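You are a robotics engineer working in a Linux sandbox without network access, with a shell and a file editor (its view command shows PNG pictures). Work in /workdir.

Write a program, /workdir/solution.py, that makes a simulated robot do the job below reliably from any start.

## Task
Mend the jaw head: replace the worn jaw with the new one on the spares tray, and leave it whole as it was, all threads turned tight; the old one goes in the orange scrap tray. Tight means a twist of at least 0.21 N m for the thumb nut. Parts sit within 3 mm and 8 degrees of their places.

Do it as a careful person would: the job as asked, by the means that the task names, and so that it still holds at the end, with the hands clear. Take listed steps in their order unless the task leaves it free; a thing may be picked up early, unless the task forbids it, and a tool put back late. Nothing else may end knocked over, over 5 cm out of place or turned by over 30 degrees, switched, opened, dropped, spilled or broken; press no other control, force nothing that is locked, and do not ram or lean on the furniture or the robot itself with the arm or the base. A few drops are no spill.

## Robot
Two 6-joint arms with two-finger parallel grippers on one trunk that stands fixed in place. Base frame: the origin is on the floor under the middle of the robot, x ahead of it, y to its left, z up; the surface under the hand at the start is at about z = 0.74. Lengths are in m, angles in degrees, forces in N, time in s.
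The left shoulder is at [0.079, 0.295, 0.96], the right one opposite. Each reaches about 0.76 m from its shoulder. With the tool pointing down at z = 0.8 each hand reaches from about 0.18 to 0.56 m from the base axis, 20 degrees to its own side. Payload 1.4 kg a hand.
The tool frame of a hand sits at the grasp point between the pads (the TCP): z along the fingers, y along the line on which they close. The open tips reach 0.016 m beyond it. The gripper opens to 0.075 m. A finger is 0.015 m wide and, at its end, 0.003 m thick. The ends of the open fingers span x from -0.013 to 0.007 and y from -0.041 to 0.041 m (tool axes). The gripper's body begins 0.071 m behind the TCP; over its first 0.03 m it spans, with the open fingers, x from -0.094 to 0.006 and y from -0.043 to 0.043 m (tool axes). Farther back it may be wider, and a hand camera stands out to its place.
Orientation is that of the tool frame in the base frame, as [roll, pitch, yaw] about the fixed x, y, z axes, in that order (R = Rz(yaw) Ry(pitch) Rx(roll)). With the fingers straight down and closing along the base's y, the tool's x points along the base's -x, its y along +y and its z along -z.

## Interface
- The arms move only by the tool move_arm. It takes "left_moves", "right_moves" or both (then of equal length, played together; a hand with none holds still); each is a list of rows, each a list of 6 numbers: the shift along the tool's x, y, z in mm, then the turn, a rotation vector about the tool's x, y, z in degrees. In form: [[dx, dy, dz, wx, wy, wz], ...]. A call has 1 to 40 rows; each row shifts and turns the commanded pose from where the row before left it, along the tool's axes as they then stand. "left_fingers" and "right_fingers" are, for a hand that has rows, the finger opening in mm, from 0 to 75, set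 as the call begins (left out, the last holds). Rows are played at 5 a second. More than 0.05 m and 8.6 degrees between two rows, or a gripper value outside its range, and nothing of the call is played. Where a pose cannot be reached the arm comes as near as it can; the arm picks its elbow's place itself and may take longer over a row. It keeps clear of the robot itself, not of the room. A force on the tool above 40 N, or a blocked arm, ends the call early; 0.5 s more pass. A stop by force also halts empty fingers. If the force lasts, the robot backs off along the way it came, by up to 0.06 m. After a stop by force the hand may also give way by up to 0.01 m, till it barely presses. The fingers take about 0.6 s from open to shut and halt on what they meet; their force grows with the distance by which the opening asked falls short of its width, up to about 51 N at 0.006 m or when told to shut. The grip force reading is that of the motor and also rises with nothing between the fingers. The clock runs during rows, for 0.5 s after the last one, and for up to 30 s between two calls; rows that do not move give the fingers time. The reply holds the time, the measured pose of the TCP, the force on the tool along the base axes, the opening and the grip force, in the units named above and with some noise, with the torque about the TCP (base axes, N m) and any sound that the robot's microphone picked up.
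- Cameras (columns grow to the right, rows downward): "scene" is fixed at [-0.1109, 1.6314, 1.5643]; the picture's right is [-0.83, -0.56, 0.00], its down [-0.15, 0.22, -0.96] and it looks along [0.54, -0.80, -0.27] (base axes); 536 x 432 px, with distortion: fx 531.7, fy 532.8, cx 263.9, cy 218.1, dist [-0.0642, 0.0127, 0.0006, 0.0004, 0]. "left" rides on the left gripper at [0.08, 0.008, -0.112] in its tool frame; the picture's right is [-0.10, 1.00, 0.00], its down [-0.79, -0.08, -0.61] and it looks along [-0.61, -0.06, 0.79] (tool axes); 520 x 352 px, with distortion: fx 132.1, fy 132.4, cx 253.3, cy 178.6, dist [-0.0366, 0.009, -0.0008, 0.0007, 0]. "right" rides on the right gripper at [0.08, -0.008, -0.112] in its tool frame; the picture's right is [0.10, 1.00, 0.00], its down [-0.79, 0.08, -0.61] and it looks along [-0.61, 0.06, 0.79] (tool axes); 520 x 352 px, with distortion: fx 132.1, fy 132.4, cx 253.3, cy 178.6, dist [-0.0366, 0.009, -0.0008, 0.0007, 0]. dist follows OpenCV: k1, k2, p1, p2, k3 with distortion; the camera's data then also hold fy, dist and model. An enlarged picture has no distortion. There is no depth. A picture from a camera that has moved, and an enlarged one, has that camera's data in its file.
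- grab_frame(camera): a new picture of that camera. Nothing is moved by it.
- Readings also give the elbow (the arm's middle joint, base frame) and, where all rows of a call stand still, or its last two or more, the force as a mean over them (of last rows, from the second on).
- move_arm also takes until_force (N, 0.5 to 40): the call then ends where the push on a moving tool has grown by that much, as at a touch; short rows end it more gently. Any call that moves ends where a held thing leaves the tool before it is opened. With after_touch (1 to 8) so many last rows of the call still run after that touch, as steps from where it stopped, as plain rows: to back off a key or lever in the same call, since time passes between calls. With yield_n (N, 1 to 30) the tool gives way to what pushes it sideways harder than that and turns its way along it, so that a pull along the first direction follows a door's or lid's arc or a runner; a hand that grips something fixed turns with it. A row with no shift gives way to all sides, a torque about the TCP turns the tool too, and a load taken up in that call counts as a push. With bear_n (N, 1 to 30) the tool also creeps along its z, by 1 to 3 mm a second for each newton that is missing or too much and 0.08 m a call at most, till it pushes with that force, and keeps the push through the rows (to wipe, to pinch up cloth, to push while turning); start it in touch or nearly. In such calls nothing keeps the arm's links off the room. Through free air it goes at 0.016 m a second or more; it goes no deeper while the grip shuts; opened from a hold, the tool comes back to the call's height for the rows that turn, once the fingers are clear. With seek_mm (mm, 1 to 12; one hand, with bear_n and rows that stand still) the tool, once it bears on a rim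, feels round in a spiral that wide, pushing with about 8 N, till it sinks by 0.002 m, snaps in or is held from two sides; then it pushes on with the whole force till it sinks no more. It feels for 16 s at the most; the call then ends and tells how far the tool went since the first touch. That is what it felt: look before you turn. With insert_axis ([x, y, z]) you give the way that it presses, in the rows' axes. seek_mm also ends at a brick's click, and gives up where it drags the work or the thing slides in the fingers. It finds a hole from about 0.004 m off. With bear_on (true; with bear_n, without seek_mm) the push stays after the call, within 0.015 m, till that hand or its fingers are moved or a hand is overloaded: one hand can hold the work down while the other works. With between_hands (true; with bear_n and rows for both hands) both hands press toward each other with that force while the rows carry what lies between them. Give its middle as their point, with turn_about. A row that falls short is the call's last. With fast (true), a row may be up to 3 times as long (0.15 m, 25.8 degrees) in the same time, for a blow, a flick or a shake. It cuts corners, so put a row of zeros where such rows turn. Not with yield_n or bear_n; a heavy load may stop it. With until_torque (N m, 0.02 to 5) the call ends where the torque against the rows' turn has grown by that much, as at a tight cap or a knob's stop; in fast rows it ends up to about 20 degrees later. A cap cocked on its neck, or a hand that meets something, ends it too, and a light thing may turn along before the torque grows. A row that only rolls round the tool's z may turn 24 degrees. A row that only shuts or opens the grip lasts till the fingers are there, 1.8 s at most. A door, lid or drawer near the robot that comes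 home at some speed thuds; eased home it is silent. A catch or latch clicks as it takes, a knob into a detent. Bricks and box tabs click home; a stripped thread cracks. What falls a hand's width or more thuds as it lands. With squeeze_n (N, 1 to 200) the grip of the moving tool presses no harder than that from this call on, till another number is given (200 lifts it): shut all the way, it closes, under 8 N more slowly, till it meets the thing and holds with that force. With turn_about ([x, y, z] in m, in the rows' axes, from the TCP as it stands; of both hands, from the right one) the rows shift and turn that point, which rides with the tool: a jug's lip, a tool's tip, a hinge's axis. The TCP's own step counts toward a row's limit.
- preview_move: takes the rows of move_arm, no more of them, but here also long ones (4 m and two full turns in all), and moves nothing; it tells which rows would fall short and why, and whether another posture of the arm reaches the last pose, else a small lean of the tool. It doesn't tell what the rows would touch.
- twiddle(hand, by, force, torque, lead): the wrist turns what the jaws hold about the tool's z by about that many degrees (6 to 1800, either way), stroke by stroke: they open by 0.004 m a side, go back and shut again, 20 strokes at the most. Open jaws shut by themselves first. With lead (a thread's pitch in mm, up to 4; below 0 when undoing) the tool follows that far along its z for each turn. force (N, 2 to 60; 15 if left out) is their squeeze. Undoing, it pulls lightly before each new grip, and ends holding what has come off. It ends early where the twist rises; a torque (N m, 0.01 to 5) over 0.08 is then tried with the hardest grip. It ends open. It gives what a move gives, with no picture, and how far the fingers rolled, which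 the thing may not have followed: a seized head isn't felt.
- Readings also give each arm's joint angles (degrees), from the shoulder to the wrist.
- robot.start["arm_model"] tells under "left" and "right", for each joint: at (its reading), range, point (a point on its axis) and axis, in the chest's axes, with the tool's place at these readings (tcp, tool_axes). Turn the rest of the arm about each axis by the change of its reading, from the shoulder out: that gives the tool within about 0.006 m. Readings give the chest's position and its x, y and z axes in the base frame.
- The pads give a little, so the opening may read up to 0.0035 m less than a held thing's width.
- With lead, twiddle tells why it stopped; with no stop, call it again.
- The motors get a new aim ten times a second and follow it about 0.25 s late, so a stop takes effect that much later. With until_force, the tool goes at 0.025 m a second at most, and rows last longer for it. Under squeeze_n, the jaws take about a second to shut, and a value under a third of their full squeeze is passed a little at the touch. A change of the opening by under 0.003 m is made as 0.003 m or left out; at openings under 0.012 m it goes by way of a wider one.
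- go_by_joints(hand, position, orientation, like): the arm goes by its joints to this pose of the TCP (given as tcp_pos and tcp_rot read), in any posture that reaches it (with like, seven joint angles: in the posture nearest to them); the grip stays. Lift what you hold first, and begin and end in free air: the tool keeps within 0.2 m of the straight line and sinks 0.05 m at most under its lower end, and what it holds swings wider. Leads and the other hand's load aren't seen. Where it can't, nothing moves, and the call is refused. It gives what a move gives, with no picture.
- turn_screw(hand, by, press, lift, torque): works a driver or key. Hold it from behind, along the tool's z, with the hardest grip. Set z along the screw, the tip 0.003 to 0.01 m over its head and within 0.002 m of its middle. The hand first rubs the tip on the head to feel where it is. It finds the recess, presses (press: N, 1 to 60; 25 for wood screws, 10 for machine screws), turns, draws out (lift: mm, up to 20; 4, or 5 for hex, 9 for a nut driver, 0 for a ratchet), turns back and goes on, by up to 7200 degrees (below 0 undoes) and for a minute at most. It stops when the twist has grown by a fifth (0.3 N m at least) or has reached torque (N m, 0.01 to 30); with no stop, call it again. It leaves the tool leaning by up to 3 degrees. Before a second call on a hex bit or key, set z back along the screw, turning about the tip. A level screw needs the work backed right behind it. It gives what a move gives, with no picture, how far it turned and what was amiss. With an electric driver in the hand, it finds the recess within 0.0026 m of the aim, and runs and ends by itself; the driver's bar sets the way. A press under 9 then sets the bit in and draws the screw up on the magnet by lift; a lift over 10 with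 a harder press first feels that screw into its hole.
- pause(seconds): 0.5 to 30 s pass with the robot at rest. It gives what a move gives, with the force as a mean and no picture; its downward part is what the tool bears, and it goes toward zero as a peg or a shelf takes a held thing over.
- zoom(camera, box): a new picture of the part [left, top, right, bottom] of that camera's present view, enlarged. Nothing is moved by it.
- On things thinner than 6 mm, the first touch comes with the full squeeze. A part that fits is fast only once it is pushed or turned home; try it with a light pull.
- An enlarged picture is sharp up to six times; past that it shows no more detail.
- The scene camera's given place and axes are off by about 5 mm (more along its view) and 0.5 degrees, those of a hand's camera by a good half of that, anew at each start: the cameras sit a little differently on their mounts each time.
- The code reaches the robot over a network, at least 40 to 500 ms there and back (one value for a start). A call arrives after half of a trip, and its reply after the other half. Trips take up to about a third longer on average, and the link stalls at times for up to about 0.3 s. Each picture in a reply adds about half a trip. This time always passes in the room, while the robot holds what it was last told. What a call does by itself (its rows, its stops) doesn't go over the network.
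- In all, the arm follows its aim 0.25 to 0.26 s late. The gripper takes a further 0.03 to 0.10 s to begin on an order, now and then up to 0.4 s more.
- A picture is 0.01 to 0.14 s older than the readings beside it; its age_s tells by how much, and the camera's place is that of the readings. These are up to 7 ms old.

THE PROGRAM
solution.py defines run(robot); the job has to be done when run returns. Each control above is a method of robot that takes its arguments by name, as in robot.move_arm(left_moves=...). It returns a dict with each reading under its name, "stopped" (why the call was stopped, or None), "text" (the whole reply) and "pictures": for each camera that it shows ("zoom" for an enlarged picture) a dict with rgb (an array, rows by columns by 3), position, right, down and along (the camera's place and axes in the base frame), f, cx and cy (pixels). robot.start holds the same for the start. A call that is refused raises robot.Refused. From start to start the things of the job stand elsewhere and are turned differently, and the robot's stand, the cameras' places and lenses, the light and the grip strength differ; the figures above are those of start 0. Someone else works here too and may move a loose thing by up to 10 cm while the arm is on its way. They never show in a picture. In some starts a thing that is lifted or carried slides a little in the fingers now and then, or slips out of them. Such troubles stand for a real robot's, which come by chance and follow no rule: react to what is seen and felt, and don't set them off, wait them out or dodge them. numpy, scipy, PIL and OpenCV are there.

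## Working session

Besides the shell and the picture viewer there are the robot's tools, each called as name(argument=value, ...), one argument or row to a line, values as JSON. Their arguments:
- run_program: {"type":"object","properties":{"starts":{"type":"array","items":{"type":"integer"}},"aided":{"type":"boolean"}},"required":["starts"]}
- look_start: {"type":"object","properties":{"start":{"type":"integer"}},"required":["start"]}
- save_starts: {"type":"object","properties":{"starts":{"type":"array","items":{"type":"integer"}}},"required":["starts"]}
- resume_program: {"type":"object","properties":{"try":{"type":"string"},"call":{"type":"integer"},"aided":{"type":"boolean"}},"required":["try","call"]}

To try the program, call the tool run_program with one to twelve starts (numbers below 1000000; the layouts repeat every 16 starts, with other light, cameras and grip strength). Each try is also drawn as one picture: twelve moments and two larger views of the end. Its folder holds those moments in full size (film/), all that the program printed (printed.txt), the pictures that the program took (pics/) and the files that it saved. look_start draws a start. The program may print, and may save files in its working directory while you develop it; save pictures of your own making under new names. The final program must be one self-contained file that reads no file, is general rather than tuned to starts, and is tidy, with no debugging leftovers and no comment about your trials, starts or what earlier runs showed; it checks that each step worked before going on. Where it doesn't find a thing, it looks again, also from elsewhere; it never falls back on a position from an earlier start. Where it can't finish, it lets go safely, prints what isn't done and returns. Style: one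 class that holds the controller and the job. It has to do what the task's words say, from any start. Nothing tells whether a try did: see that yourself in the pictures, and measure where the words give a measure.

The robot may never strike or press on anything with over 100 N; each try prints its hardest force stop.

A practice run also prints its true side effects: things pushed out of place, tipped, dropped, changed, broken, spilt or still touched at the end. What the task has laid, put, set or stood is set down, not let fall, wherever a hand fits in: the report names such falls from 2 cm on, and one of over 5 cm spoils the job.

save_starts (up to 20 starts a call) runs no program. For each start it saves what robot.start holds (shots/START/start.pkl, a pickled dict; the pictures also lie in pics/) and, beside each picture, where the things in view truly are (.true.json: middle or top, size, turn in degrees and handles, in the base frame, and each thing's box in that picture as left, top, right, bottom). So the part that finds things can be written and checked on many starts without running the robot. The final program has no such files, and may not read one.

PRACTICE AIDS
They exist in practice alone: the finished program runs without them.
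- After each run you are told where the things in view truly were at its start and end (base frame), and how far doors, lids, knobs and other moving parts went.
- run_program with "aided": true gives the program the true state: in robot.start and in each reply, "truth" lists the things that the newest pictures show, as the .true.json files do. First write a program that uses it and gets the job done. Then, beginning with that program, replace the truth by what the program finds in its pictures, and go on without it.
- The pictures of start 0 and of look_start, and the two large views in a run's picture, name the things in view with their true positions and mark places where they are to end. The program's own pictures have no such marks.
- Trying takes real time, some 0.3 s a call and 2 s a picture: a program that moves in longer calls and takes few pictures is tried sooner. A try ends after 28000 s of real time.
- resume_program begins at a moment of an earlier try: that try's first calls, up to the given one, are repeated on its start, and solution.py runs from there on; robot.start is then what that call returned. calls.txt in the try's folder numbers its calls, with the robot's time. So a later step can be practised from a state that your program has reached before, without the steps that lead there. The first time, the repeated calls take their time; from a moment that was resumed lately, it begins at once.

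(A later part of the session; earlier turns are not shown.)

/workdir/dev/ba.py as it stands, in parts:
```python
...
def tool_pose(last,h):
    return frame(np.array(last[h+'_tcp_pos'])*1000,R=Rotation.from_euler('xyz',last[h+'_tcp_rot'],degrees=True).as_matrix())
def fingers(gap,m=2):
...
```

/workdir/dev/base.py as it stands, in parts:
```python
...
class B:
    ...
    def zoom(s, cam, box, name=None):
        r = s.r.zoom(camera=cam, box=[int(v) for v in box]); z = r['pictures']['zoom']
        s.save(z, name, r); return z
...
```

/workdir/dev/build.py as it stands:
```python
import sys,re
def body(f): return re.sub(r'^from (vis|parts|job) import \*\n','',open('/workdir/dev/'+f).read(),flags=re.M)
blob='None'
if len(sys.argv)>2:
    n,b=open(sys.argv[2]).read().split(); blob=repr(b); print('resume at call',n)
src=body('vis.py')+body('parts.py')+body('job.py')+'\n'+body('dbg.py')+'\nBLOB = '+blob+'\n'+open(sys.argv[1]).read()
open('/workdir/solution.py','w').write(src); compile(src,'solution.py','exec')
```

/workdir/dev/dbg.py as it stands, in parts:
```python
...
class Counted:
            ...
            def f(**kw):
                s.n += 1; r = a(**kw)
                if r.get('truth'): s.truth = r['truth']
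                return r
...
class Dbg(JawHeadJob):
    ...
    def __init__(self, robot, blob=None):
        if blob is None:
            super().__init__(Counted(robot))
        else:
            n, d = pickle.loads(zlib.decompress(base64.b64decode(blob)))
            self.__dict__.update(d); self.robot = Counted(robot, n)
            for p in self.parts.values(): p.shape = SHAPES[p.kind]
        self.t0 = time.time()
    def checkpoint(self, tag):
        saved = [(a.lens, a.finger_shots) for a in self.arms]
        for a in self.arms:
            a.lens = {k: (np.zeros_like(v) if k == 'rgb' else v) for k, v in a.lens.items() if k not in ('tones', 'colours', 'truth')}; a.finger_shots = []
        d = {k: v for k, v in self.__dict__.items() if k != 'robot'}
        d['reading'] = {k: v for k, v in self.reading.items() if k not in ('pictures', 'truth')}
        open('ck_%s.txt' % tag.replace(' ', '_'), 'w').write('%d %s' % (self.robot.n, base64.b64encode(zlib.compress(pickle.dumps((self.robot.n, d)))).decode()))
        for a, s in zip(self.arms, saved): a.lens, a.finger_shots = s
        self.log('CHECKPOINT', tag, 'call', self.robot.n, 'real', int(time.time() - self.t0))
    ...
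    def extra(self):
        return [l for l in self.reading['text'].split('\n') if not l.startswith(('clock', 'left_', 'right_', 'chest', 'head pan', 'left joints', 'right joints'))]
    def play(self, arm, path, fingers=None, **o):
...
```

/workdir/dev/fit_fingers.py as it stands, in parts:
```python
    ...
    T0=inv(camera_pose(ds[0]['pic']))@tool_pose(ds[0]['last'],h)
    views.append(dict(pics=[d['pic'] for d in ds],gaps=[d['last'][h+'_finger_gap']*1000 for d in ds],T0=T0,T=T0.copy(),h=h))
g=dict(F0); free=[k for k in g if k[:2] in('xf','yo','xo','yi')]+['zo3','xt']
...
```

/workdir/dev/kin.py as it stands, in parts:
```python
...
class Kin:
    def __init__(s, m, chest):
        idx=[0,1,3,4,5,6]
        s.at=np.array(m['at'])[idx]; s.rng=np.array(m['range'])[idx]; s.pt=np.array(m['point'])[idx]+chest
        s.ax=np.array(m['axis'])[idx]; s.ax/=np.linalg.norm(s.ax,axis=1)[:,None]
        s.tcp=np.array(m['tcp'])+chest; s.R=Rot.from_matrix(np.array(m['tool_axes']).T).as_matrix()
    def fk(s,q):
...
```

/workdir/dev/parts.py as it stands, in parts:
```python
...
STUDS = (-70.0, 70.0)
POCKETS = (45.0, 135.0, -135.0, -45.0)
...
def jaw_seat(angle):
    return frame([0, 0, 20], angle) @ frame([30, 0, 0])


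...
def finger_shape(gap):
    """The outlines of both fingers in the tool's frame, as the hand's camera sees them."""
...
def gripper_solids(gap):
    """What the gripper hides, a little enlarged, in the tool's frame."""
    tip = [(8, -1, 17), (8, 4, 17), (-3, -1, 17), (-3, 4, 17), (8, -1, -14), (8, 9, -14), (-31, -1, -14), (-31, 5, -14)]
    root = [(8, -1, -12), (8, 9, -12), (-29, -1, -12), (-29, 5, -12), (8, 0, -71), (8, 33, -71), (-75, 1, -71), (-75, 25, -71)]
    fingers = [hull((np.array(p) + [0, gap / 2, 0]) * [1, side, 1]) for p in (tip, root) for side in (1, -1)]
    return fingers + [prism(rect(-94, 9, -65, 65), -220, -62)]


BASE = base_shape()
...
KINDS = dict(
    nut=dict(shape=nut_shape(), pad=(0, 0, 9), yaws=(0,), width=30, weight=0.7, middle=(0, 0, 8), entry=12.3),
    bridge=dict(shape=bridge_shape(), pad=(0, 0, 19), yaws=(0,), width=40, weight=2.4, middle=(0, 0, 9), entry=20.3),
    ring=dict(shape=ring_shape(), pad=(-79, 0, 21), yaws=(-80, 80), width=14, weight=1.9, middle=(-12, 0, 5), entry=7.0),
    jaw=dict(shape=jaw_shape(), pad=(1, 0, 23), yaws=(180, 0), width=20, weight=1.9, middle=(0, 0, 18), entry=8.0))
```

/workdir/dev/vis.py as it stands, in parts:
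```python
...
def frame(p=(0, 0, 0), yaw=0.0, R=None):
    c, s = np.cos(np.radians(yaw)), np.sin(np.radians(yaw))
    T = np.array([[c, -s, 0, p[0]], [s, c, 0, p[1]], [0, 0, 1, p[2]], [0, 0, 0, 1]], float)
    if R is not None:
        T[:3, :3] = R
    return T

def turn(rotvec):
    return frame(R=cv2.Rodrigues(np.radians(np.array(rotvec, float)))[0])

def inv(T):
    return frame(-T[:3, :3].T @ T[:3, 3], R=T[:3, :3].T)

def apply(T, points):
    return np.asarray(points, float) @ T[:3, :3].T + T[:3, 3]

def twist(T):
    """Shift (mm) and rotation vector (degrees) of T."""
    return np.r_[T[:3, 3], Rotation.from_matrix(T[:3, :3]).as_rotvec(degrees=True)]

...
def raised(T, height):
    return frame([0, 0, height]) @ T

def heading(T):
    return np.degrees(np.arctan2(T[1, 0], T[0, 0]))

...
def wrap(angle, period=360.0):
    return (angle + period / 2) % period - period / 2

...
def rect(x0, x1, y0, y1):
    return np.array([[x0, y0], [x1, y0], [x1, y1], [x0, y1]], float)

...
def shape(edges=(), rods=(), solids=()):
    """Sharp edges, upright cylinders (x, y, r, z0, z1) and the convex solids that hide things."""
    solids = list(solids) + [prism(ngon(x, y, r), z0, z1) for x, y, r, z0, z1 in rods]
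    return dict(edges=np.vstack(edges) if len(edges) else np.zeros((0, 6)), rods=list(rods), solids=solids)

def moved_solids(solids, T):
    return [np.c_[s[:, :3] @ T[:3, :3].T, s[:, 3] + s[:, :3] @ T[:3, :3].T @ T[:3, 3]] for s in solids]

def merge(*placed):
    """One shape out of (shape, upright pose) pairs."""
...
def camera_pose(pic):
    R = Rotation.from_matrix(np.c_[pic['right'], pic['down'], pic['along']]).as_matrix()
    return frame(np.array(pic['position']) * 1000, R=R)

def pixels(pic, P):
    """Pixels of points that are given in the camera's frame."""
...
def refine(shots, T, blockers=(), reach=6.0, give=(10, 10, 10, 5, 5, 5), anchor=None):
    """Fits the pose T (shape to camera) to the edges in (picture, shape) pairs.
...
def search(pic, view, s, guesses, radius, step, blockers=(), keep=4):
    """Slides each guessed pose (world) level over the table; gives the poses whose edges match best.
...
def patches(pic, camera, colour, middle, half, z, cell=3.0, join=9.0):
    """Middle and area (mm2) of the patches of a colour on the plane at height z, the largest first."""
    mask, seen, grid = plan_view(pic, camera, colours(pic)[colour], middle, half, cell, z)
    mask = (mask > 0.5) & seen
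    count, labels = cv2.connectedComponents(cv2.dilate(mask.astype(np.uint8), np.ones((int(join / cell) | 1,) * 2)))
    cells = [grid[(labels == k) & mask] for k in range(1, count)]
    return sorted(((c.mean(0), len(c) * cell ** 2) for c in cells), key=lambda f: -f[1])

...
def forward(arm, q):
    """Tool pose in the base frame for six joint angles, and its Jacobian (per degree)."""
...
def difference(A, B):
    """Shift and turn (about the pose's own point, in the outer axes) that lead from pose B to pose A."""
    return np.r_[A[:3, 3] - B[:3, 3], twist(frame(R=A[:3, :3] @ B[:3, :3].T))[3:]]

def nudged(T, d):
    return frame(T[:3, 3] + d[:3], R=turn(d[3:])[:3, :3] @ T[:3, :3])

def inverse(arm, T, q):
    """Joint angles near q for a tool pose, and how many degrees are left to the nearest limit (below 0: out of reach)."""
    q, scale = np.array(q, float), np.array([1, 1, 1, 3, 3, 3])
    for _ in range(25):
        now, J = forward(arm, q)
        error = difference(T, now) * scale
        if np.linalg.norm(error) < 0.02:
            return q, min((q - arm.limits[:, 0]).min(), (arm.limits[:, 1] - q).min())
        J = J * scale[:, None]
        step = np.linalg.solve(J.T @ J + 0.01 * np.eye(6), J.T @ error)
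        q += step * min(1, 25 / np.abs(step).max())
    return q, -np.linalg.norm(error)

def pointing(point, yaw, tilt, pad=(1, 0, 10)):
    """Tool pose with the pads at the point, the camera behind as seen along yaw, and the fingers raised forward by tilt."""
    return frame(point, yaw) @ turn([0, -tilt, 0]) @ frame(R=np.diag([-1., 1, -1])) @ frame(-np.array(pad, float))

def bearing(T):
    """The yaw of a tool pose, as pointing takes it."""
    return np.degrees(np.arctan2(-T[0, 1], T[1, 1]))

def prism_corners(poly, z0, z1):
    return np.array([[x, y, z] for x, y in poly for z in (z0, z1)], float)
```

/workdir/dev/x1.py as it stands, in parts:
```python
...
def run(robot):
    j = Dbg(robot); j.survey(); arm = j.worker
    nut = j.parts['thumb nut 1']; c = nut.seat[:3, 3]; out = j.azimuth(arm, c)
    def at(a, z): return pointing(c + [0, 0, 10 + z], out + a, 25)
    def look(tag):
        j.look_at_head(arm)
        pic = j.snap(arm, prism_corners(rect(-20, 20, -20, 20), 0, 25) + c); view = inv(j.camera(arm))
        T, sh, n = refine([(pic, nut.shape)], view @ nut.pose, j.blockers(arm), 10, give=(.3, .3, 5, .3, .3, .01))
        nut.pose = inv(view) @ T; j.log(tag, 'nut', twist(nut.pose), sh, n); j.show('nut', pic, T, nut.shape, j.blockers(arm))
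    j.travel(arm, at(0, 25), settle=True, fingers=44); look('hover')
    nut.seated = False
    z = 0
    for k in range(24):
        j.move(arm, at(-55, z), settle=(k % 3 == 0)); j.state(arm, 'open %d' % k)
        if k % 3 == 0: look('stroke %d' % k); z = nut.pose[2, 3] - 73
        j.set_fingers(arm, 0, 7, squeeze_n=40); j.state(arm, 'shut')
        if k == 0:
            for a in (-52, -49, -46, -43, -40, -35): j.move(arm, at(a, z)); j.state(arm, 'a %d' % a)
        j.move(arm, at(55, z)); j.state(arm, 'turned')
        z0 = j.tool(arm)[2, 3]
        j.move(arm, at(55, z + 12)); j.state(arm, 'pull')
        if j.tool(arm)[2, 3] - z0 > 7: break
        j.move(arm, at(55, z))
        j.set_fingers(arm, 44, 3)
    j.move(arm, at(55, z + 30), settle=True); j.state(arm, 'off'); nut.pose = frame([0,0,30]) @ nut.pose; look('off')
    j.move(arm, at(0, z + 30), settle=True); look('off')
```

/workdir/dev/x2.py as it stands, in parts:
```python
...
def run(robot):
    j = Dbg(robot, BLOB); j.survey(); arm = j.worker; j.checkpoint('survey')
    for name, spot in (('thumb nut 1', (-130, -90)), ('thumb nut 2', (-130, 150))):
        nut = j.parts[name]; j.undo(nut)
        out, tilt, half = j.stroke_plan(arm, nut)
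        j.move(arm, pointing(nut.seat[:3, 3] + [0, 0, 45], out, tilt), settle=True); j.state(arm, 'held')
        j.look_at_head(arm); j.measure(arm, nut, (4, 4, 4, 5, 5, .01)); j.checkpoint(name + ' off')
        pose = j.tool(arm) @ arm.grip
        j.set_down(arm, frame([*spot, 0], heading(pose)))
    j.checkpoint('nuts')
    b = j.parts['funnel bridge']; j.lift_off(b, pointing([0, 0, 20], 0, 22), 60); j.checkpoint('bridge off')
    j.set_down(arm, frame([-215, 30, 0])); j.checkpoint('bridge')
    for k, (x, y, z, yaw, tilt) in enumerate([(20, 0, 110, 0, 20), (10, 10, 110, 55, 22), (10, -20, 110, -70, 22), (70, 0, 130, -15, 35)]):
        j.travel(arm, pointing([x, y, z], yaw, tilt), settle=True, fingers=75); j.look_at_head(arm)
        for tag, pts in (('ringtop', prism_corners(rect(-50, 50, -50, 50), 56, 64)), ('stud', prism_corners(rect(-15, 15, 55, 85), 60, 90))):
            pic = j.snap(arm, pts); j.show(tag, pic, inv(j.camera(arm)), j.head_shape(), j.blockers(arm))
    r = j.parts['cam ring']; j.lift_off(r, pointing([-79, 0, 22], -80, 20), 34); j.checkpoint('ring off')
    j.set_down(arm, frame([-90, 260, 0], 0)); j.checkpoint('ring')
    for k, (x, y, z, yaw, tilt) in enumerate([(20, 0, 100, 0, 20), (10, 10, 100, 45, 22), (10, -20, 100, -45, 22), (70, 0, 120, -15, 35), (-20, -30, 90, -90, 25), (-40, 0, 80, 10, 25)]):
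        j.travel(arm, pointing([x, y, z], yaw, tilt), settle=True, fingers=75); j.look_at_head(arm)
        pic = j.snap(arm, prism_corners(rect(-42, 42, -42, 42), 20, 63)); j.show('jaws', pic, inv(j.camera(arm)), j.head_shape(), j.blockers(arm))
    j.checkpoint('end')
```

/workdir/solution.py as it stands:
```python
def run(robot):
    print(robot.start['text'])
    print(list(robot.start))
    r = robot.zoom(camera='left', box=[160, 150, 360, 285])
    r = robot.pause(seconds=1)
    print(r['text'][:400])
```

```bash
cd /workdir
cat > dev/job.py <<'E'
from parts import *

SIDES = ('left', 'right')
STIFFNESS = np.array([80.0, 80, 80, 10, 10, 10])
WIGGLE = np.array([0.8, 0.7, -0.9, 1.5, 1.5, 1.5])
STROKES = ((10, 85), (15, 72), (20, 60), (25, 55), (28, 48), (32, 40))
TILTS = (12, 20, 28, 36)
MAP_HALF, MAP_CELL = 450, 5


class JawHeadJob:
    """Mends the jaw head. Poses are 4 x 4 matrices in mm, in the head's own frame unless they say otherwise."""

    def __init__(self, robot):
        self.robot = robot
        self.reading = robot.start
        self.head = frame([0, 0, 740])
        self.arms = [self.make_arm(side) for side in SIDES]
        self.worker = self.active = None
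        self.sightings = []
        self.bare = np.zeros((2 * MAP_HALF // MAP_CELL + 1,) * 2, bool)
        self.trays = {}
        self.parts = {}
        for k, angle in enumerate(POCKETS):
            self.add_part(f'jaw {k + 1}', 'jaw', jaw_seat(angle))
        self.add_part('cam ring', 'ring', frame([0, 0, 56]))
        self.add_part('funnel bridge', 'bridge', frame([0, 0, 65]))
        for k, y in enumerate(STUDS):
            self.add_part(f'thumb nut {k + 1}', 'nut', frame([0, y, 73]))

    def add_part(self, name, kind, seat, pose=None):
        self.parts[name] = SimpleNamespace(name=name, kind=kind, seat=seat, pose=seat if pose is None else pose,
                                           seated=pose is None, **KINDS[kind])
        return self.parts[name]

    def make_arm(self, side):
        model, used = self.robot.start['arm_model'][side], [0, 1, 3, 4, 5, 6]
        chest = frame(np.array(self.reading['chest position']) * 1000, R=np.array(self.reading['chest axes']).T)
        axes = np.array(model['axis'])[used] @ chest[:3, :3].T
        tcp = chest @ frame(np.array(model['tcp']) * 1000, R=np.array(model['tool_axes']).T)
        arm = SimpleNamespace(side=side, rest=np.array(model['at'])[used], limits=np.array(model['range'])[used],
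                              points=apply(chest, np.array(model['point'])[used] * 1000),
                              axes=axes / np.linalg.norm(axes, axis=1)[:, None],
                              tcp=frame(tcp[:3, 3], R=Rotation.from_matrix(tcp[:3, :3]).as_matrix()),
                              offsets=np.zeros(6), fix=np.zeros(6), sag=np.zeros(6), held=None, grip=None, load=0.0,
                              finger_shots=[], measured=False)
        arm.command = self.read_pose(arm)
        arm.q = self.read_joints(arm)
        arm.lens = dict(self.robot.start['pictures'][side])
        arm.mount = arm.given_mount = inv(camera_pose(arm.lens)) @ arm.command
        return arm

    # ------------------------------------------------------------ readings

    def read_pose(self, arm):
        R = Rotation.from_euler('xyz', self.reading[arm.side + '_tcp_rot'], degrees=True).as_matrix()
        return frame(np.array(self.reading[arm.side + '_tcp_pos']) * 1000, R=R)

    def read_joints(self, arm):
        return inverse(arm, self.read_pose(arm), np.array(self.reading[arm.side + '_joint angles'])[[0, 1, 3, 4, 5, 6]])[0]

    def gap(self, arm):
        return self.reading[arm.side + '_finger_gap'] * 1000

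    def modelled(self, arm, q):
        return inv(self.head) @ forward(arm, q + arm.offsets)[0]

    def tool(self, arm):
        """Where the tool truly is, as far as the readings and the last look tell."""
        return nudged(self.modelled(arm, self.read_joints(arm)), arm.fix)

    def droop(self, arm, q):
        """How far the soft joints give under the weight in the hand (degrees)."""
        if not arm.load:
            return np.zeros(6)
        T, J = forward(arm, q)
        force = np.array([0, 0, -arm.load])
        moment = np.cross(T[:3, :3] @ apply(arm.grip, arm.held.middle), force)
        return np.degrees((np.degrees(J[:3].T @ force) + J[3:].T @ moment) / 1000 / STIFFNESS)

    def aim(self, arm):
        """Where the tool should come to rest with its present command."""
        return nudged(self.modelled(arm, arm.q + self.droop(arm, arm.q)), arm.fix + arm.sag)

    def lag(self, arm):
        return difference(self.tool(arm), self.aim(arm))

    def camera(self, arm):
        return self.tool(arm) @ inv(arm.mount)

    def azimuth(self, arm, point):
        d = np.asarray(point)[:3] - apply(inv(self.head), arm.points[0])
        return np.degrees(np.arctan2(d[1], d[0]))

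    def span(self, arm, point):
        return np.linalg.norm((np.asarray(point)[:3] - apply(inv(self.head), arm.points[0]))[:2])

    def place_of(self, part):
        return next((self.tool(arm) @ arm.grip for arm in self.arms if arm.held is part), part.pose)

    # ------------------------------------------------------------ moving

    def solve(self, arm, T, near=None):
        """Motor angles that bring the tool to T, and the room left to the joints' limits."""
        if near is None:
            swing = wrap(self.azimuth(arm, T[:3, 3]) + heading(self.head))
            roll = wrap(bearing(T) + heading(self.head) - swing)
            near = np.array([swing * arm.axes[0, 2], 25, 70, 60, 90, roll * np.sign(arm.axes[5, 2])])
        q, room = inverse(arm, self.head @ nudged(T, -arm.fix - arm.sag), near + arm.offsets)
        return q - arm.offsets - self.droop(arm, q), room

    def play(self, arm, path, fingers=None, **options):
        """Sends the arm through a list of motor angles; tells whether it got to the end."""
        whole = True
        for start in range(0, len(path), 40):
            rows, pose = [], arm.command
            for q in path[start:start + 40]:
                step = forward(arm, q)[0]
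                rows.append([float(v) for v in twist(inv(pose) @ step)])
                pose = step
            if fingers is not None:
                options[arm.side + '_fingers'] = float(fingers)
            self.reading = self.robot.move_arm(**{arm.side + '_moves': rows}, **options)
            arm.command, arm.q = pose, q
            if self.reading['stopped'] or 'out of reach' in self.reading['text']:
                arm.command, arm.q, whole = self.read_pose(arm), self.read_joints(arm), False
                break
        if arm.held is not None and self.gap(arm) < arm.held.width - 5:
            part = self.let_go(arm)
            raise RuntimeError(f'the {part.name} slipped out of the fingers')
        return whole

    def line(self, arm, poses, speed=30.0, spin=7.5):
        """Motor angles along straight lines through the poses; the wrist turns the way that stays within its range."""
        path, q, A = [], arm.q, self.aim(arm)
        for B in poses:
            out = [self.azimuth(arm, T[:3, 3]) for T in (A, B)]
            swing = wrap(bearing(B) - out[1]) - wrap(bearing(A) - out[0]) + wrap(out[1] - out[0])
            rest = difference(frame(yaw=-swing) @ B, A)[3:]
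            shift = B[:3, 3] - A[:3, 3]
            n = int(np.ceil(max(np.linalg.norm(shift) / speed, np.hypot(swing, np.linalg.norm(rest)) / spin, 1e-3)))
            for s in np.arange(1, n + 1) / n:
                R = frame(yaw=s * swing) @ turn(s * rest) @ A
                q, room = self.solve(arm, frame(A[:3, 3] + s * shift, R=R[:3, :3]), q)
                if room < -4:
                    raise RuntimeError(f'the {arm.side} arm does not reach far enough')
                path.append(q)
            A = B
        return path

    def move(self, arm, *poses, settle=False, speed=30.0, fingers=None, **options):
        """A settled move ends with a dying wiggle, which leaves every joint in the middle of its friction and play."""
        path = self.line(arm, poses, speed)
        path.append(path[-1])
        if settle:
            path += [path[-1] + WIGGLE * size * (-1) ** k for k, size in enumerate(np.linspace(1.5, 0.2, 16))] + [path[-1]] * 2
        done = self.play(arm, path, fingers, **options)
        if done and settle:
            lag = self.lag(arm)
            arm.sag = arm.sag + lag * (1.0 if np.linalg.norm(lag[:3]) > 2.0 else 0.4)
        return done

    def set_fingers(self, arm, opening, rows=4, **options):
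        self.play(arm, [arm.q] * rows, opening, **options)

    def in_base(self, arm, x, y, z, yaw, tilt):
        """A pose given in the base frame, with y and yaw counted toward the arm's own side."""
        out = 1 if arm.side == 'left' else -1
        return inv(self.head) @ pointing([x, out * y, z], out * yaw, tilt)

    def travel(self, arm, goal, **options):
        """Up to a safe height, across and down; the other arm makes way first."""
        if self.active is not arm:
            other, self.active = self.active, None
            if other is not None:
                self.park(other)
            self.active = arm
        start = self.aim(arm)
        ends = [raised(T, max(0, 135 - T[2, 3])) for T in (start, goal)]
        near = np.linalg.norm((goal - start)[:2, 3]) < 15 and abs(wrap(bearing(goal) - bearing(start))) < 10
        return self.move(arm, *([] if near else ends), goal, **options)

    def park(self, arm):
        start = self.aim(arm)
        self.move(arm, raised(start, max(0, 150 - start[2, 3])), self.in_base(arm, 290, 400, 960, 10, 20))

    # ------------------------------------------------------------ looking

    def snap(self, arm, points, least=44.0):
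        """An enlarged picture that takes in the points."""
        P = apply(inv(self.camera(arm)), points)
        uv = pixels(arm.lens, P[P[:, 2] > 15] if (P[:, 2] > 15).any() else np.array([[0, 0, 1.0]]))
        size = np.array(arm.lens['rgb'].shape[1::-1], float)
        low, high = np.clip(uv.min(0), 0, size), np.clip(uv.max(0), 0, size)
        half = size / size[0] * np.clip(((high - low + 6) / 2 * size[0] / size).max(), least, size[0] / 2)
        middle = np.clip((low + high) / 2, half, size - half)
        box = [int(round(v)) for v in (*(middle - half), *(middle + half))]
        return self.robot.zoom(camera=arm.side, box=box)['pictures']['zoom']

    def wide(self, arm):
        return self.robot.grab_frame(camera=arm.side)['pictures'][arm.side]

    def blockers(self, arm, part=None):
        """The solids, in the camera's frame, that may hide the part, or else the head."""
        view = inv(self.camera(arm))
        solids = moved_solids(gripper_solids(self.gap(arm)), arm.mount)
        if part is not None:
            solids += moved_solids(BASE['solids'], view)
        for other in self.parts.values():
            if other is not part and other.pose is not None and (part is not None or not other.seated):
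                solids += moved_solids(other.shape['solids'], view @ self.place_of(other))
        return solids

    def head_shape(self):
        return merge((BASE, np.eye(4)), *[(p.shape, p.pose) for p in self.parts.values() if p.seated])

    def best_fit(self, pic, view, s, guesses, blockers, radius, step, **options):
        """The best of the fits that start from the search's likeliest poses: pose (world), share, count."""
        reach = float(np.clip(1.2 * step * pic['f'] / max(40, (view @ guesses[0])[2, 3]), 3, 12))
        fits = [refine([(pic, s)], view @ T, blockers, reach, **options) for T in search(pic, view, s, guesses, radius, step, blockers)]
        T, share, count = max(fits, key=lambda f: f[1] * f[2] / (f[2] + 15), default=(view @ guesses[0], 0.0, 0))
        return inv(view) @ T, share, count

    def look_at_head(self, arm, doubt=0.0, note=False):
        """Measures where the tool truly is from a picture of the head."""
        s = self.head_shape()
        pic = self.snap(arm, prism_corners(rect(-62, 78, -100, 100), 0, 90))
        view, blockers = inv(self.camera(arm)), self.blockers(arm)
        T, share, count = refine([(pic, s)], view, blockers, 7)
        if share < 0.75 or doubt:
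            guesses = [frame([0, 0, z], yaw) for z in (-9, 0, 9) for yaw in (-4, 0, 4)]
            found, *quality = self.best_fit(pic, view, s, guesses, blockers, max(doubt, 16), 4)
            if quality[0] > share:
                T, (share, count) = view @ found, quality
        self.log('head', arm.side, round(share, 2), count, twist(inv(view) @ T))
        self.show('head', pic, T, s, blockers)
        if share < 0.66 or count < 100:
            return None
        q = self.read_joints(arm)
        if note:
            self.sightings.append((arm, q, inv(T)))
            self.calibrate()
        arm.fix = difference(inv(T) @ arm.mount, self.modelled(arm, q))
        return pic

    def look_at_fingers(self, arm):
        """Measures how the camera sits on the hand."""
        gap = self.gap(arm)
        pic = self.snap(arm, apply(self.tool(arm), [[6, y * (gap / 2 + 14), z] for y in (-1, 1) for z in (26, -42)]))
        arm.finger_shots.append((pic, finger_shape(gap)))
        starts = [arm.mount] + [arm.given_mount @ frame(d) for d in ([3, 0, -4], [-3, 0, 4], [3, 0, 2], [-3, 0, -2], [0, 3, 0], [0, -3, 0])]
        fits = [refine(arm.finger_shots, T, reach=12, give=(3, 3, 4, .3, .3, .3), anchor=arm.given_mount) for T in starts]
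        arm.mount, share, _ = max(fits, key=lambda f: f[1])
        self.log('fingers', arm.side, round(share, 2), twist(inv(arm.given_mount) @ arm.mount))
        return share

    def measure(self, arm, part, give=None):
        """Fits the part's pose in a close picture; tells whether it was found about where it was expected."""
        held = arm.held is part
        view, blockers, guess = inv(self.camera(arm)), self.blockers(arm, part), self.place_of(part)
        give = np.array(give or ((5, 5, 5, 5, 5, 5) if held else (8, 8, 5, 1, 1, 8)), float)
        if part.kind == 'nut':
            give[5] = 0.01
        corners = apply(guess, part.shape['edges'][:, :3])
        pic = self.snap(arm, np.vstack([corners + d for d in 6 * np.vstack([np.eye(3), -np.eye(3)])]))
        T, share, count = refine([(pic, part.shape)], view @ guess, blockers, 10, give)
        if share < 0.8:
            swings = (0,) if part.kind == 'nut' else (-8, 0, 8)
            guesses = [raised(guess, z) @ frame(yaw=a) for z in (-8, -4, 0, 4, 8) for a in swings]
            found, *quality = self.best_fit(pic, view, part.shape, guesses, blockers, min(14, 2 * give[0]), 2, give=give)
            if quality[0] > share + 0.03:
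                T, (share, count) = view @ found, quality
        self.log('measure', part.name, round(share, 2), count, twist(inv(view @ guess) @ T), 'at', twist(inv(view) @ T))
        self.show(part.name, pic, T, part.shape, blockers)
        if share < 0.6 or count < 20:
            return False
        part.pose = inv(view) @ T
        if held:
            arm.grip = inv(arm.mount) @ T
        return True

    def calibrate(self):
        """Fits the head's place and the joints' offsets to all sightings of the head."""
        def misfit(x):
            head = frame(x[:3], x[3])
            rows = [x[4:] / 2.0, [(x[2] - 740) / 5.0]]
            for arm, q, camera in self.sightings:
                offsets = x[4 + 6 * SIDES.index(arm.side):][:6]
                rows.append(difference(head @ camera @ arm.mount, forward(arm, q + offsets)[0]) / [1, 1, 1, .2, .2, .2])
            return np.concatenate(rows)

        x = least_squares(misfit, np.r_[self.head[:3, 3], heading(self.head), self.arms[0].offsets, self.arms[1].offsets], method='lm').x
        self.head = frame(x[:3], x[3])
        for k, arm in enumerate(self.arms):
            arm.offsets, arm.fix = x[4 + 6 * k:10 + 6 * k], np.zeros(6)
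        self.log('calib', x, np.abs(misfit(x)[13:]).max())

    # ------------------------------------------------------------ getting to know the bench

    def find_head(self):
        """Looks over the table for the red base plate and checks each red patch against the head's shape."""
        s = self.head_shape()
        for arm in self.arms:
            self.move(arm, self.in_base(arm, 330, 230, 990, -10, 22))
        for y, yaw in ((230, -10), (330, 15), (160, -35)):
            for arm in self.arms:
                self.move(arm, self.in_base(arm, 330, y, 990, yaw, 22))
            patches_seen = []
            for arm in self.arms:
                red = patches(self.wide(arm), self.camera(arm), 'red', [450, 0], 520, 20, cell=5, join=45)
                patches_seen += [(self.span(arm, p), arm, p) for p, area in red if 3000 < area < 40000 and self.span(arm, p) < 620]
            for _, arm, p in sorted(patches_seen, key=lambda f: f[0])[:3]:
                pic = self.snap(arm, prism_corners(rect(-135, 135, -135, 135), 0, 60) + [p[0], p[1], 0])
                view, blockers = inv(self.camera(arm)), self.blockers(arm)
                found, share, count = self.best_fit(pic, view, s, [frame([p[0], p[1], 0], a) for a in range(0, 360, 6)], blockers, 54, 6)
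                guesses = [frame([*found[:2, 3], z], heading(found) + a) for z in (-20, -10, 0, 10, 20) for a in (-3, 0, 3)]
                found, share, count = max((found, share, count), self.best_fit(pic, view, s, guesses, blockers, 28, 4), key=lambda f: f[1])
                self.log('find', arm.side, p, share, count, twist(found))
                self.show('find', pic, view @ found, s, blockers)
                if share > 0.66 and count > 150:
                    self.sightings.append((arm, self.read_joints(arm), inv(view @ found)))
                    self.head = self.head @ frame([*found[:2, 3], 0], heading(found))
                    self.calibrate()
                    return
        raise RuntimeError('the jaw head was not found')

    def study_head(self, arm):
        """Looks at the head from several sides, which gives the errors of this arm and of its camera."""
        reach, out = self.span(arm, np.zeros(3)), self.azimuth(arm, np.zeros(3))
        if reach < 530:
            stands = [(-40, 0, 190, 0, 20), (0, 10, 160, 50, 20), (0, -10, 160, -50, 20), (-90, 0, 150, 0, 15)]
        else:
            stands = [(430 - reach, 0, 220, 0, 20), (470 - reach, -50, 170, 20, 28), (440 - reach, 60, 170, -25, 22)]
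        seen, share = 0, 0.0
        for k, (x, y, z, yaw, tilt) in enumerate(stands):
            self.travel(arm, frame(yaw=out) @ pointing([x, y, z], yaw, tilt), settle=True, fingers=(60, 30, 45, 75)[k])
            share = self.look_at_fingers(arm)
            seen += self.look_at_head(arm, doubt=0 if seen else 40, note=True) is not None
        if seen < 2 or share < 0.5:
            raise RuntimeError(f'the {arm.side} hand could not be measured against the head')
        self.sightings = [s for s in self.sightings if s[0] is not arm] + [s for s in self.sightings if s[0] is arm][-seen:]
        self.calibrate()
        arm.measured = True

    def survey(self):
        self.find_head()
        self.worker, self.active = sorted(self.arms, key=lambda arm: self.span(arm, np.zeros(3)))
        self.study_head(self.worker)

    # ------------------------------------------------------------ handling parts

    def close_on(self, arm, part, squeeze=200):
        """Shuts the fingers; tells whether they hold the part as they should."""
        self.set_fingers(arm, 0, 6, squeeze_n=squeeze)
        if abs(self.gap(arm) - part.width + 0.4) > 2.0:
            self.state(arm, 'BAD GRIP')
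            self.set_fingers(arm, part.width + 14)
            return False
        if part.kind == 'nut':
            part.pose = frame(part.pose[:3, 3], bearing(self.tool(arm)))
        arm.held, arm.grip = part, inv(self.tool(arm)) @ part.pose
        return True

    def let_go(self, arm):
        part, part.pose = arm.held, self.place_of(arm.held)
        arm.held, arm.load = None, 0.0
        return part

    def sight(self, arm, part):
        return self.look_at_head(arm) is not None if part.seated else self.measure(arm, part)

    def take(self, arm, part, grasp):
        """Picks the part up; grasp is the tool's pose in the part's frame."""
        goal = part.pose @ grasp
        self.travel(arm, raised(goal, max(30, 72 - goal[2, 3])), settle=True, fingers=part.width + 18)
        for attempt in range(4):
            if not self.sight(arm, part):
                raise RuntimeError(f'the {part.name} is not where it was')
            off = difference(self.tool(arm), part.pose @ grasp)
            if np.linalg.norm(off[:3]) < 1.0 + 0.5 * attempt and np.linalg.norm(off[3:]) < 2.0:
                break
            self.move(arm, part.pose @ grasp, settle=True, speed=12)
        self.state(arm, 'round')
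        if not self.close_on(arm, part):
            raise RuntimeError(f'the fingers did not get hold of the {part.name}')
        start, rise = self.tool(arm), part.entry + 10 if part.seated else 15
        arm.load, part.seated = part.weight, False
        self.move(arm, start, raised(start, rise), speed=3)
        self.state(arm, 'lifted')

    def set_down(self, arm, pose):
        """Sets the held part down on whatever lies at the pose's height, and lifts the hand clear."""
        part = arm.held
        self.travel(arm, raised(pose, 16) @ inv(arm.grip), settle=True)
        self.measure(arm, part)
        goal = pose @ inv(arm.grip)
        self.move(arm, raised(goal, 8), raised(goal, -4), speed=4)
        arm.load = 0.0
        for depth in (8, 14, 20):
            self.move(arm, raised(goal, -depth), speed=4)
            self.state(arm, 'down')
            if self.lag(arm)[2] > 4:
                break
        self.release(arm)
        return self.measure(arm, part)

    def release(self, arm):
        self.move(arm, raised(self.tool(arm), -1))
        part = self.let_go(arm)
        self.set_fingers(arm, part.width + 16)
        self.move(arm, raised(self.aim(arm), 32), speed=8, settle=True)

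    def line_up(self, arm, pose):
        """Holds the part at the pose, by looking at it and at the head in turn."""
        part = arm.held
        for attempt in range(6):
            self.move(arm, pose @ inv(arm.grip), settle=True, speed=8)
            if self.look_at_head(arm) is None or not self.measure(arm, part):
                continue
            off = difference(part.pose, pose)
            self.log('line up', off)
            if np.linalg.norm(off[:2]) < 0.4 + 0.1 * attempt and abs(off[2]) < 1.5 and np.abs(off[3:]).max() < 0.5 + 0.2 * attempt:
                return

    def press_home(self, arm, pose, depth):
        """Lowers the held part toward the pose and on beyond it, shaking it a little."""
        goal = pose @ inv(arm.grip)
        path = self.line(arm, [raised(goal, -depth)], speed=1.0)
        self.play(arm, [q + WIGGLE * 0.6 * (-1) ** k for k, q in enumerate(path + [path[-1]] * 4)] + [path[-1]] * 2)

    def fit(self, arm):
        """Puts the held part into its seat on the head."""
        part = arm.held
        self.travel(arm, raised(part.seat, part.entry + 16) @ inv(arm.grip), settle=True)
        self.look_at_head(arm)
        self.measure(arm, part)
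        for attempt in range(6):
            self.line_up(arm, raised(part.seat, part.entry + 4))
            self.press_home(arm, part.seat, 10)
            self.state(arm, 'pressed')
            if self.look_at_head(arm) is not None and self.measure(arm, part):
                off = difference(part.pose, part.seat)
                self.log('fit', attempt, off)
                if np.linalg.norm(off[:2]) < 2 and off[2] < 2 and np.linalg.norm(off[3:]) < 3:
                    break
        else:
            raise RuntimeError(f'the {part.name} does not go into its seat')
        arm.load = 0.0
        self.release(arm)
        self.look_at_head(arm)
        self.measure(arm, part, (3, 3, 3, 3, 3, 3))
        self.log('seated', difference(part.pose, part.seat))
        part.seated, part.pose = True, part.seat

    # ------------------------------------------------------------ the thumb nuts

    def stroke_plan(self, arm, nut):
        """The tilt and half the swing of the widest strokes that the arm has room for."""
        out = self.azimuth(arm, nut.seat[:3, 3])

        def room(tilt, half):
            return min(self.solve(arm, nut.seat @ pointing([0, 0, z], out + a, tilt))[1] for a in (-half, 0, half) for z in (5, 45))

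        return out, *next((s for s in STROKES if room(*s) > 13), max(STROKES, key=lambda s: room(*s)))

    def log(self, *a):
        pass

    def show(self, *a):
        pass

    def state(self, *a):
        pass
E
python3 - <<'E'
s=open('/workdir/dev/dbg.py').read()
s=s.replace("for p in self.parts.values(): p.shape = SHAPES[p.kind]","""for p in self.parts.values(): p.__dict__.update(KINDS[p.kind])
            for a in self.arms: a.__dict__.setdefault('load', 0.0)
            self.__dict__.setdefault('active', self.worker); self.__dict__.setdefault('trays', {})""")
s=s.replace("'head pan', 'left joints', 'right joints'","'head pan', 'left joints allow', 'right joints allow'")
open('/workdir/dev/dbg.py','w').write(s)
E
cat > dev/x3.py <<'E'
@guarded
def run(robot):
    j = Dbg(robot, BLOB); arm = j.worker; P = j.parts
    worn = P['jaw 3']
    j.take(arm, worn, pointing(worn.pad, 180, 20)); j.checkpoint('worn out')
    j.set_down(arm, frame([-165, -170, 0], 90 + 0))
    for k, (x, y, z, yaw, tilt) in enumerate([(-21, -21, 75, 45, 20), (-21, -21, 85, 0, 20), (-21, -21, 85, 80, 12)]):
        j.travel(arm, pointing([x, y, z], yaw, tilt), settle=True, fingers=75); j.look_at_head(arm)
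        pic = j.snap(arm, apply(worn.seat, prism_corners(rect(-30, 25, -20, 20), 0, 10))); j.show('pocket', pic, inv(j.camera(arm)), j.head_shape(), j.blockers(arm))
    j.take(arm, worn, pointing(worn.pad, 180, 20)); j.fit(arm); j.checkpoint('jaw in')
    r = P['cam ring']; j.take(arm, r, pointing(r.pad, -80, 20)); j.fit(arm); j.checkpoint('ring on')
    b = P['funnel bridge']; j.take(arm, b, pointing(b.pad, 0, 20)); j.fit(arm); j.checkpoint('bridge on')
    n = P['thumb nut 1']; out, tilt, half = j.stroke_plan(arm, n)
    j.take(arm, n, pointing(n.pad, j.azimuth(arm, n.pose[:3, 3]) - heading(n.pose), tilt))
    seat = frame(n.seat[:3, 3], out + half)
    j.travel(arm, raised(seat, 28) @ inv(arm.grip), settle=True); j.look_at_head(arm); j.measure(arm, n)
    j.line_up(arm, raised(seat, 16)); j.checkpoint('nut lined')
    j.press_home(arm, raised(seat, 8), 10); j.state(arm, 'pressed'); j.look_at_head(arm); j.measure(arm, n); j.checkpoint('nut pressed')
E
python3 dev/build.py dev/x3.py runs/008_start8/ck_end.txt
```

```text
resume at call 314
```

resume_program(
  try="runs/008_start8",
  call=314,
  aided=true,
)

```text
start 8: the program ran to its end; ended at 1203 s after 159 calls; force stops 0; side effects: jawhead nut is still touched; picture: runs/010_start8/film.png
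truly, at the start (base frame, m): jaw middle [0.504, 0.151, 0.781], turned 135.0 degrees; jaw middle [0.493, -0.149, 0.765], turned -10.0 degrees; cam ring middle [0.508, 0.13, 0.812], turned -90.0 degrees; funnel bridge middle [0.525, 0.13, 0.82], turned -90.0 degrees; thumb nut middle [0.525, 0.2, 0.82], turned -90.0 degrees; thumb nut middle [0.525, 0.06, 0.82], turned -90.0 degrees; worn jaw middle [0.504, 0.109, 0.781], turned -135.0 degrees; orange scrap tray top [0.64, -0.17, 0.744], turned -90.0 degrees; spares tray middle [0.497, -0.149, 0.748], turned -100.0 degrees
truly, at the end (base frame, m): jaw middle [0.546, 0.108, 0.781], turned -45.0 degrees; jaw middle [0.546, 0.151, 0.781], turned 45.0 degrees; jaw middle [0.504, 0.151, 0.781], turned 135.0 degrees; jaw middle [0.493, -0.149, 0.765], turned -10.0 degrees; cam ring middle [0.508, 0.129, 0.812], turned -90.0 degrees; funnel bridge middle [0.526, 0.129, 0.82], turned -90.0 degrees; thumb nut middle [0.395, 0.279, 0.747], turned -135.0 degrees; thumb nut middle [0.525, 0.06, 0.827], turned -37.0 degrees; worn jaw middle [0.504, 0.108, 0.781], turned -136.0 degrees; orange scrap tray top [0.64, -0.17, 0.744], turned -90.0 degrees; spares tray middle [0.497, -0.149, 0.748], turned -100.0 degrees; leaflet middle [0.76, 0.171, 0.873], turned -84.0 degrees; scrap tray middle [0.64, -0.17, 0.755], turned -90.0 degrees
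```

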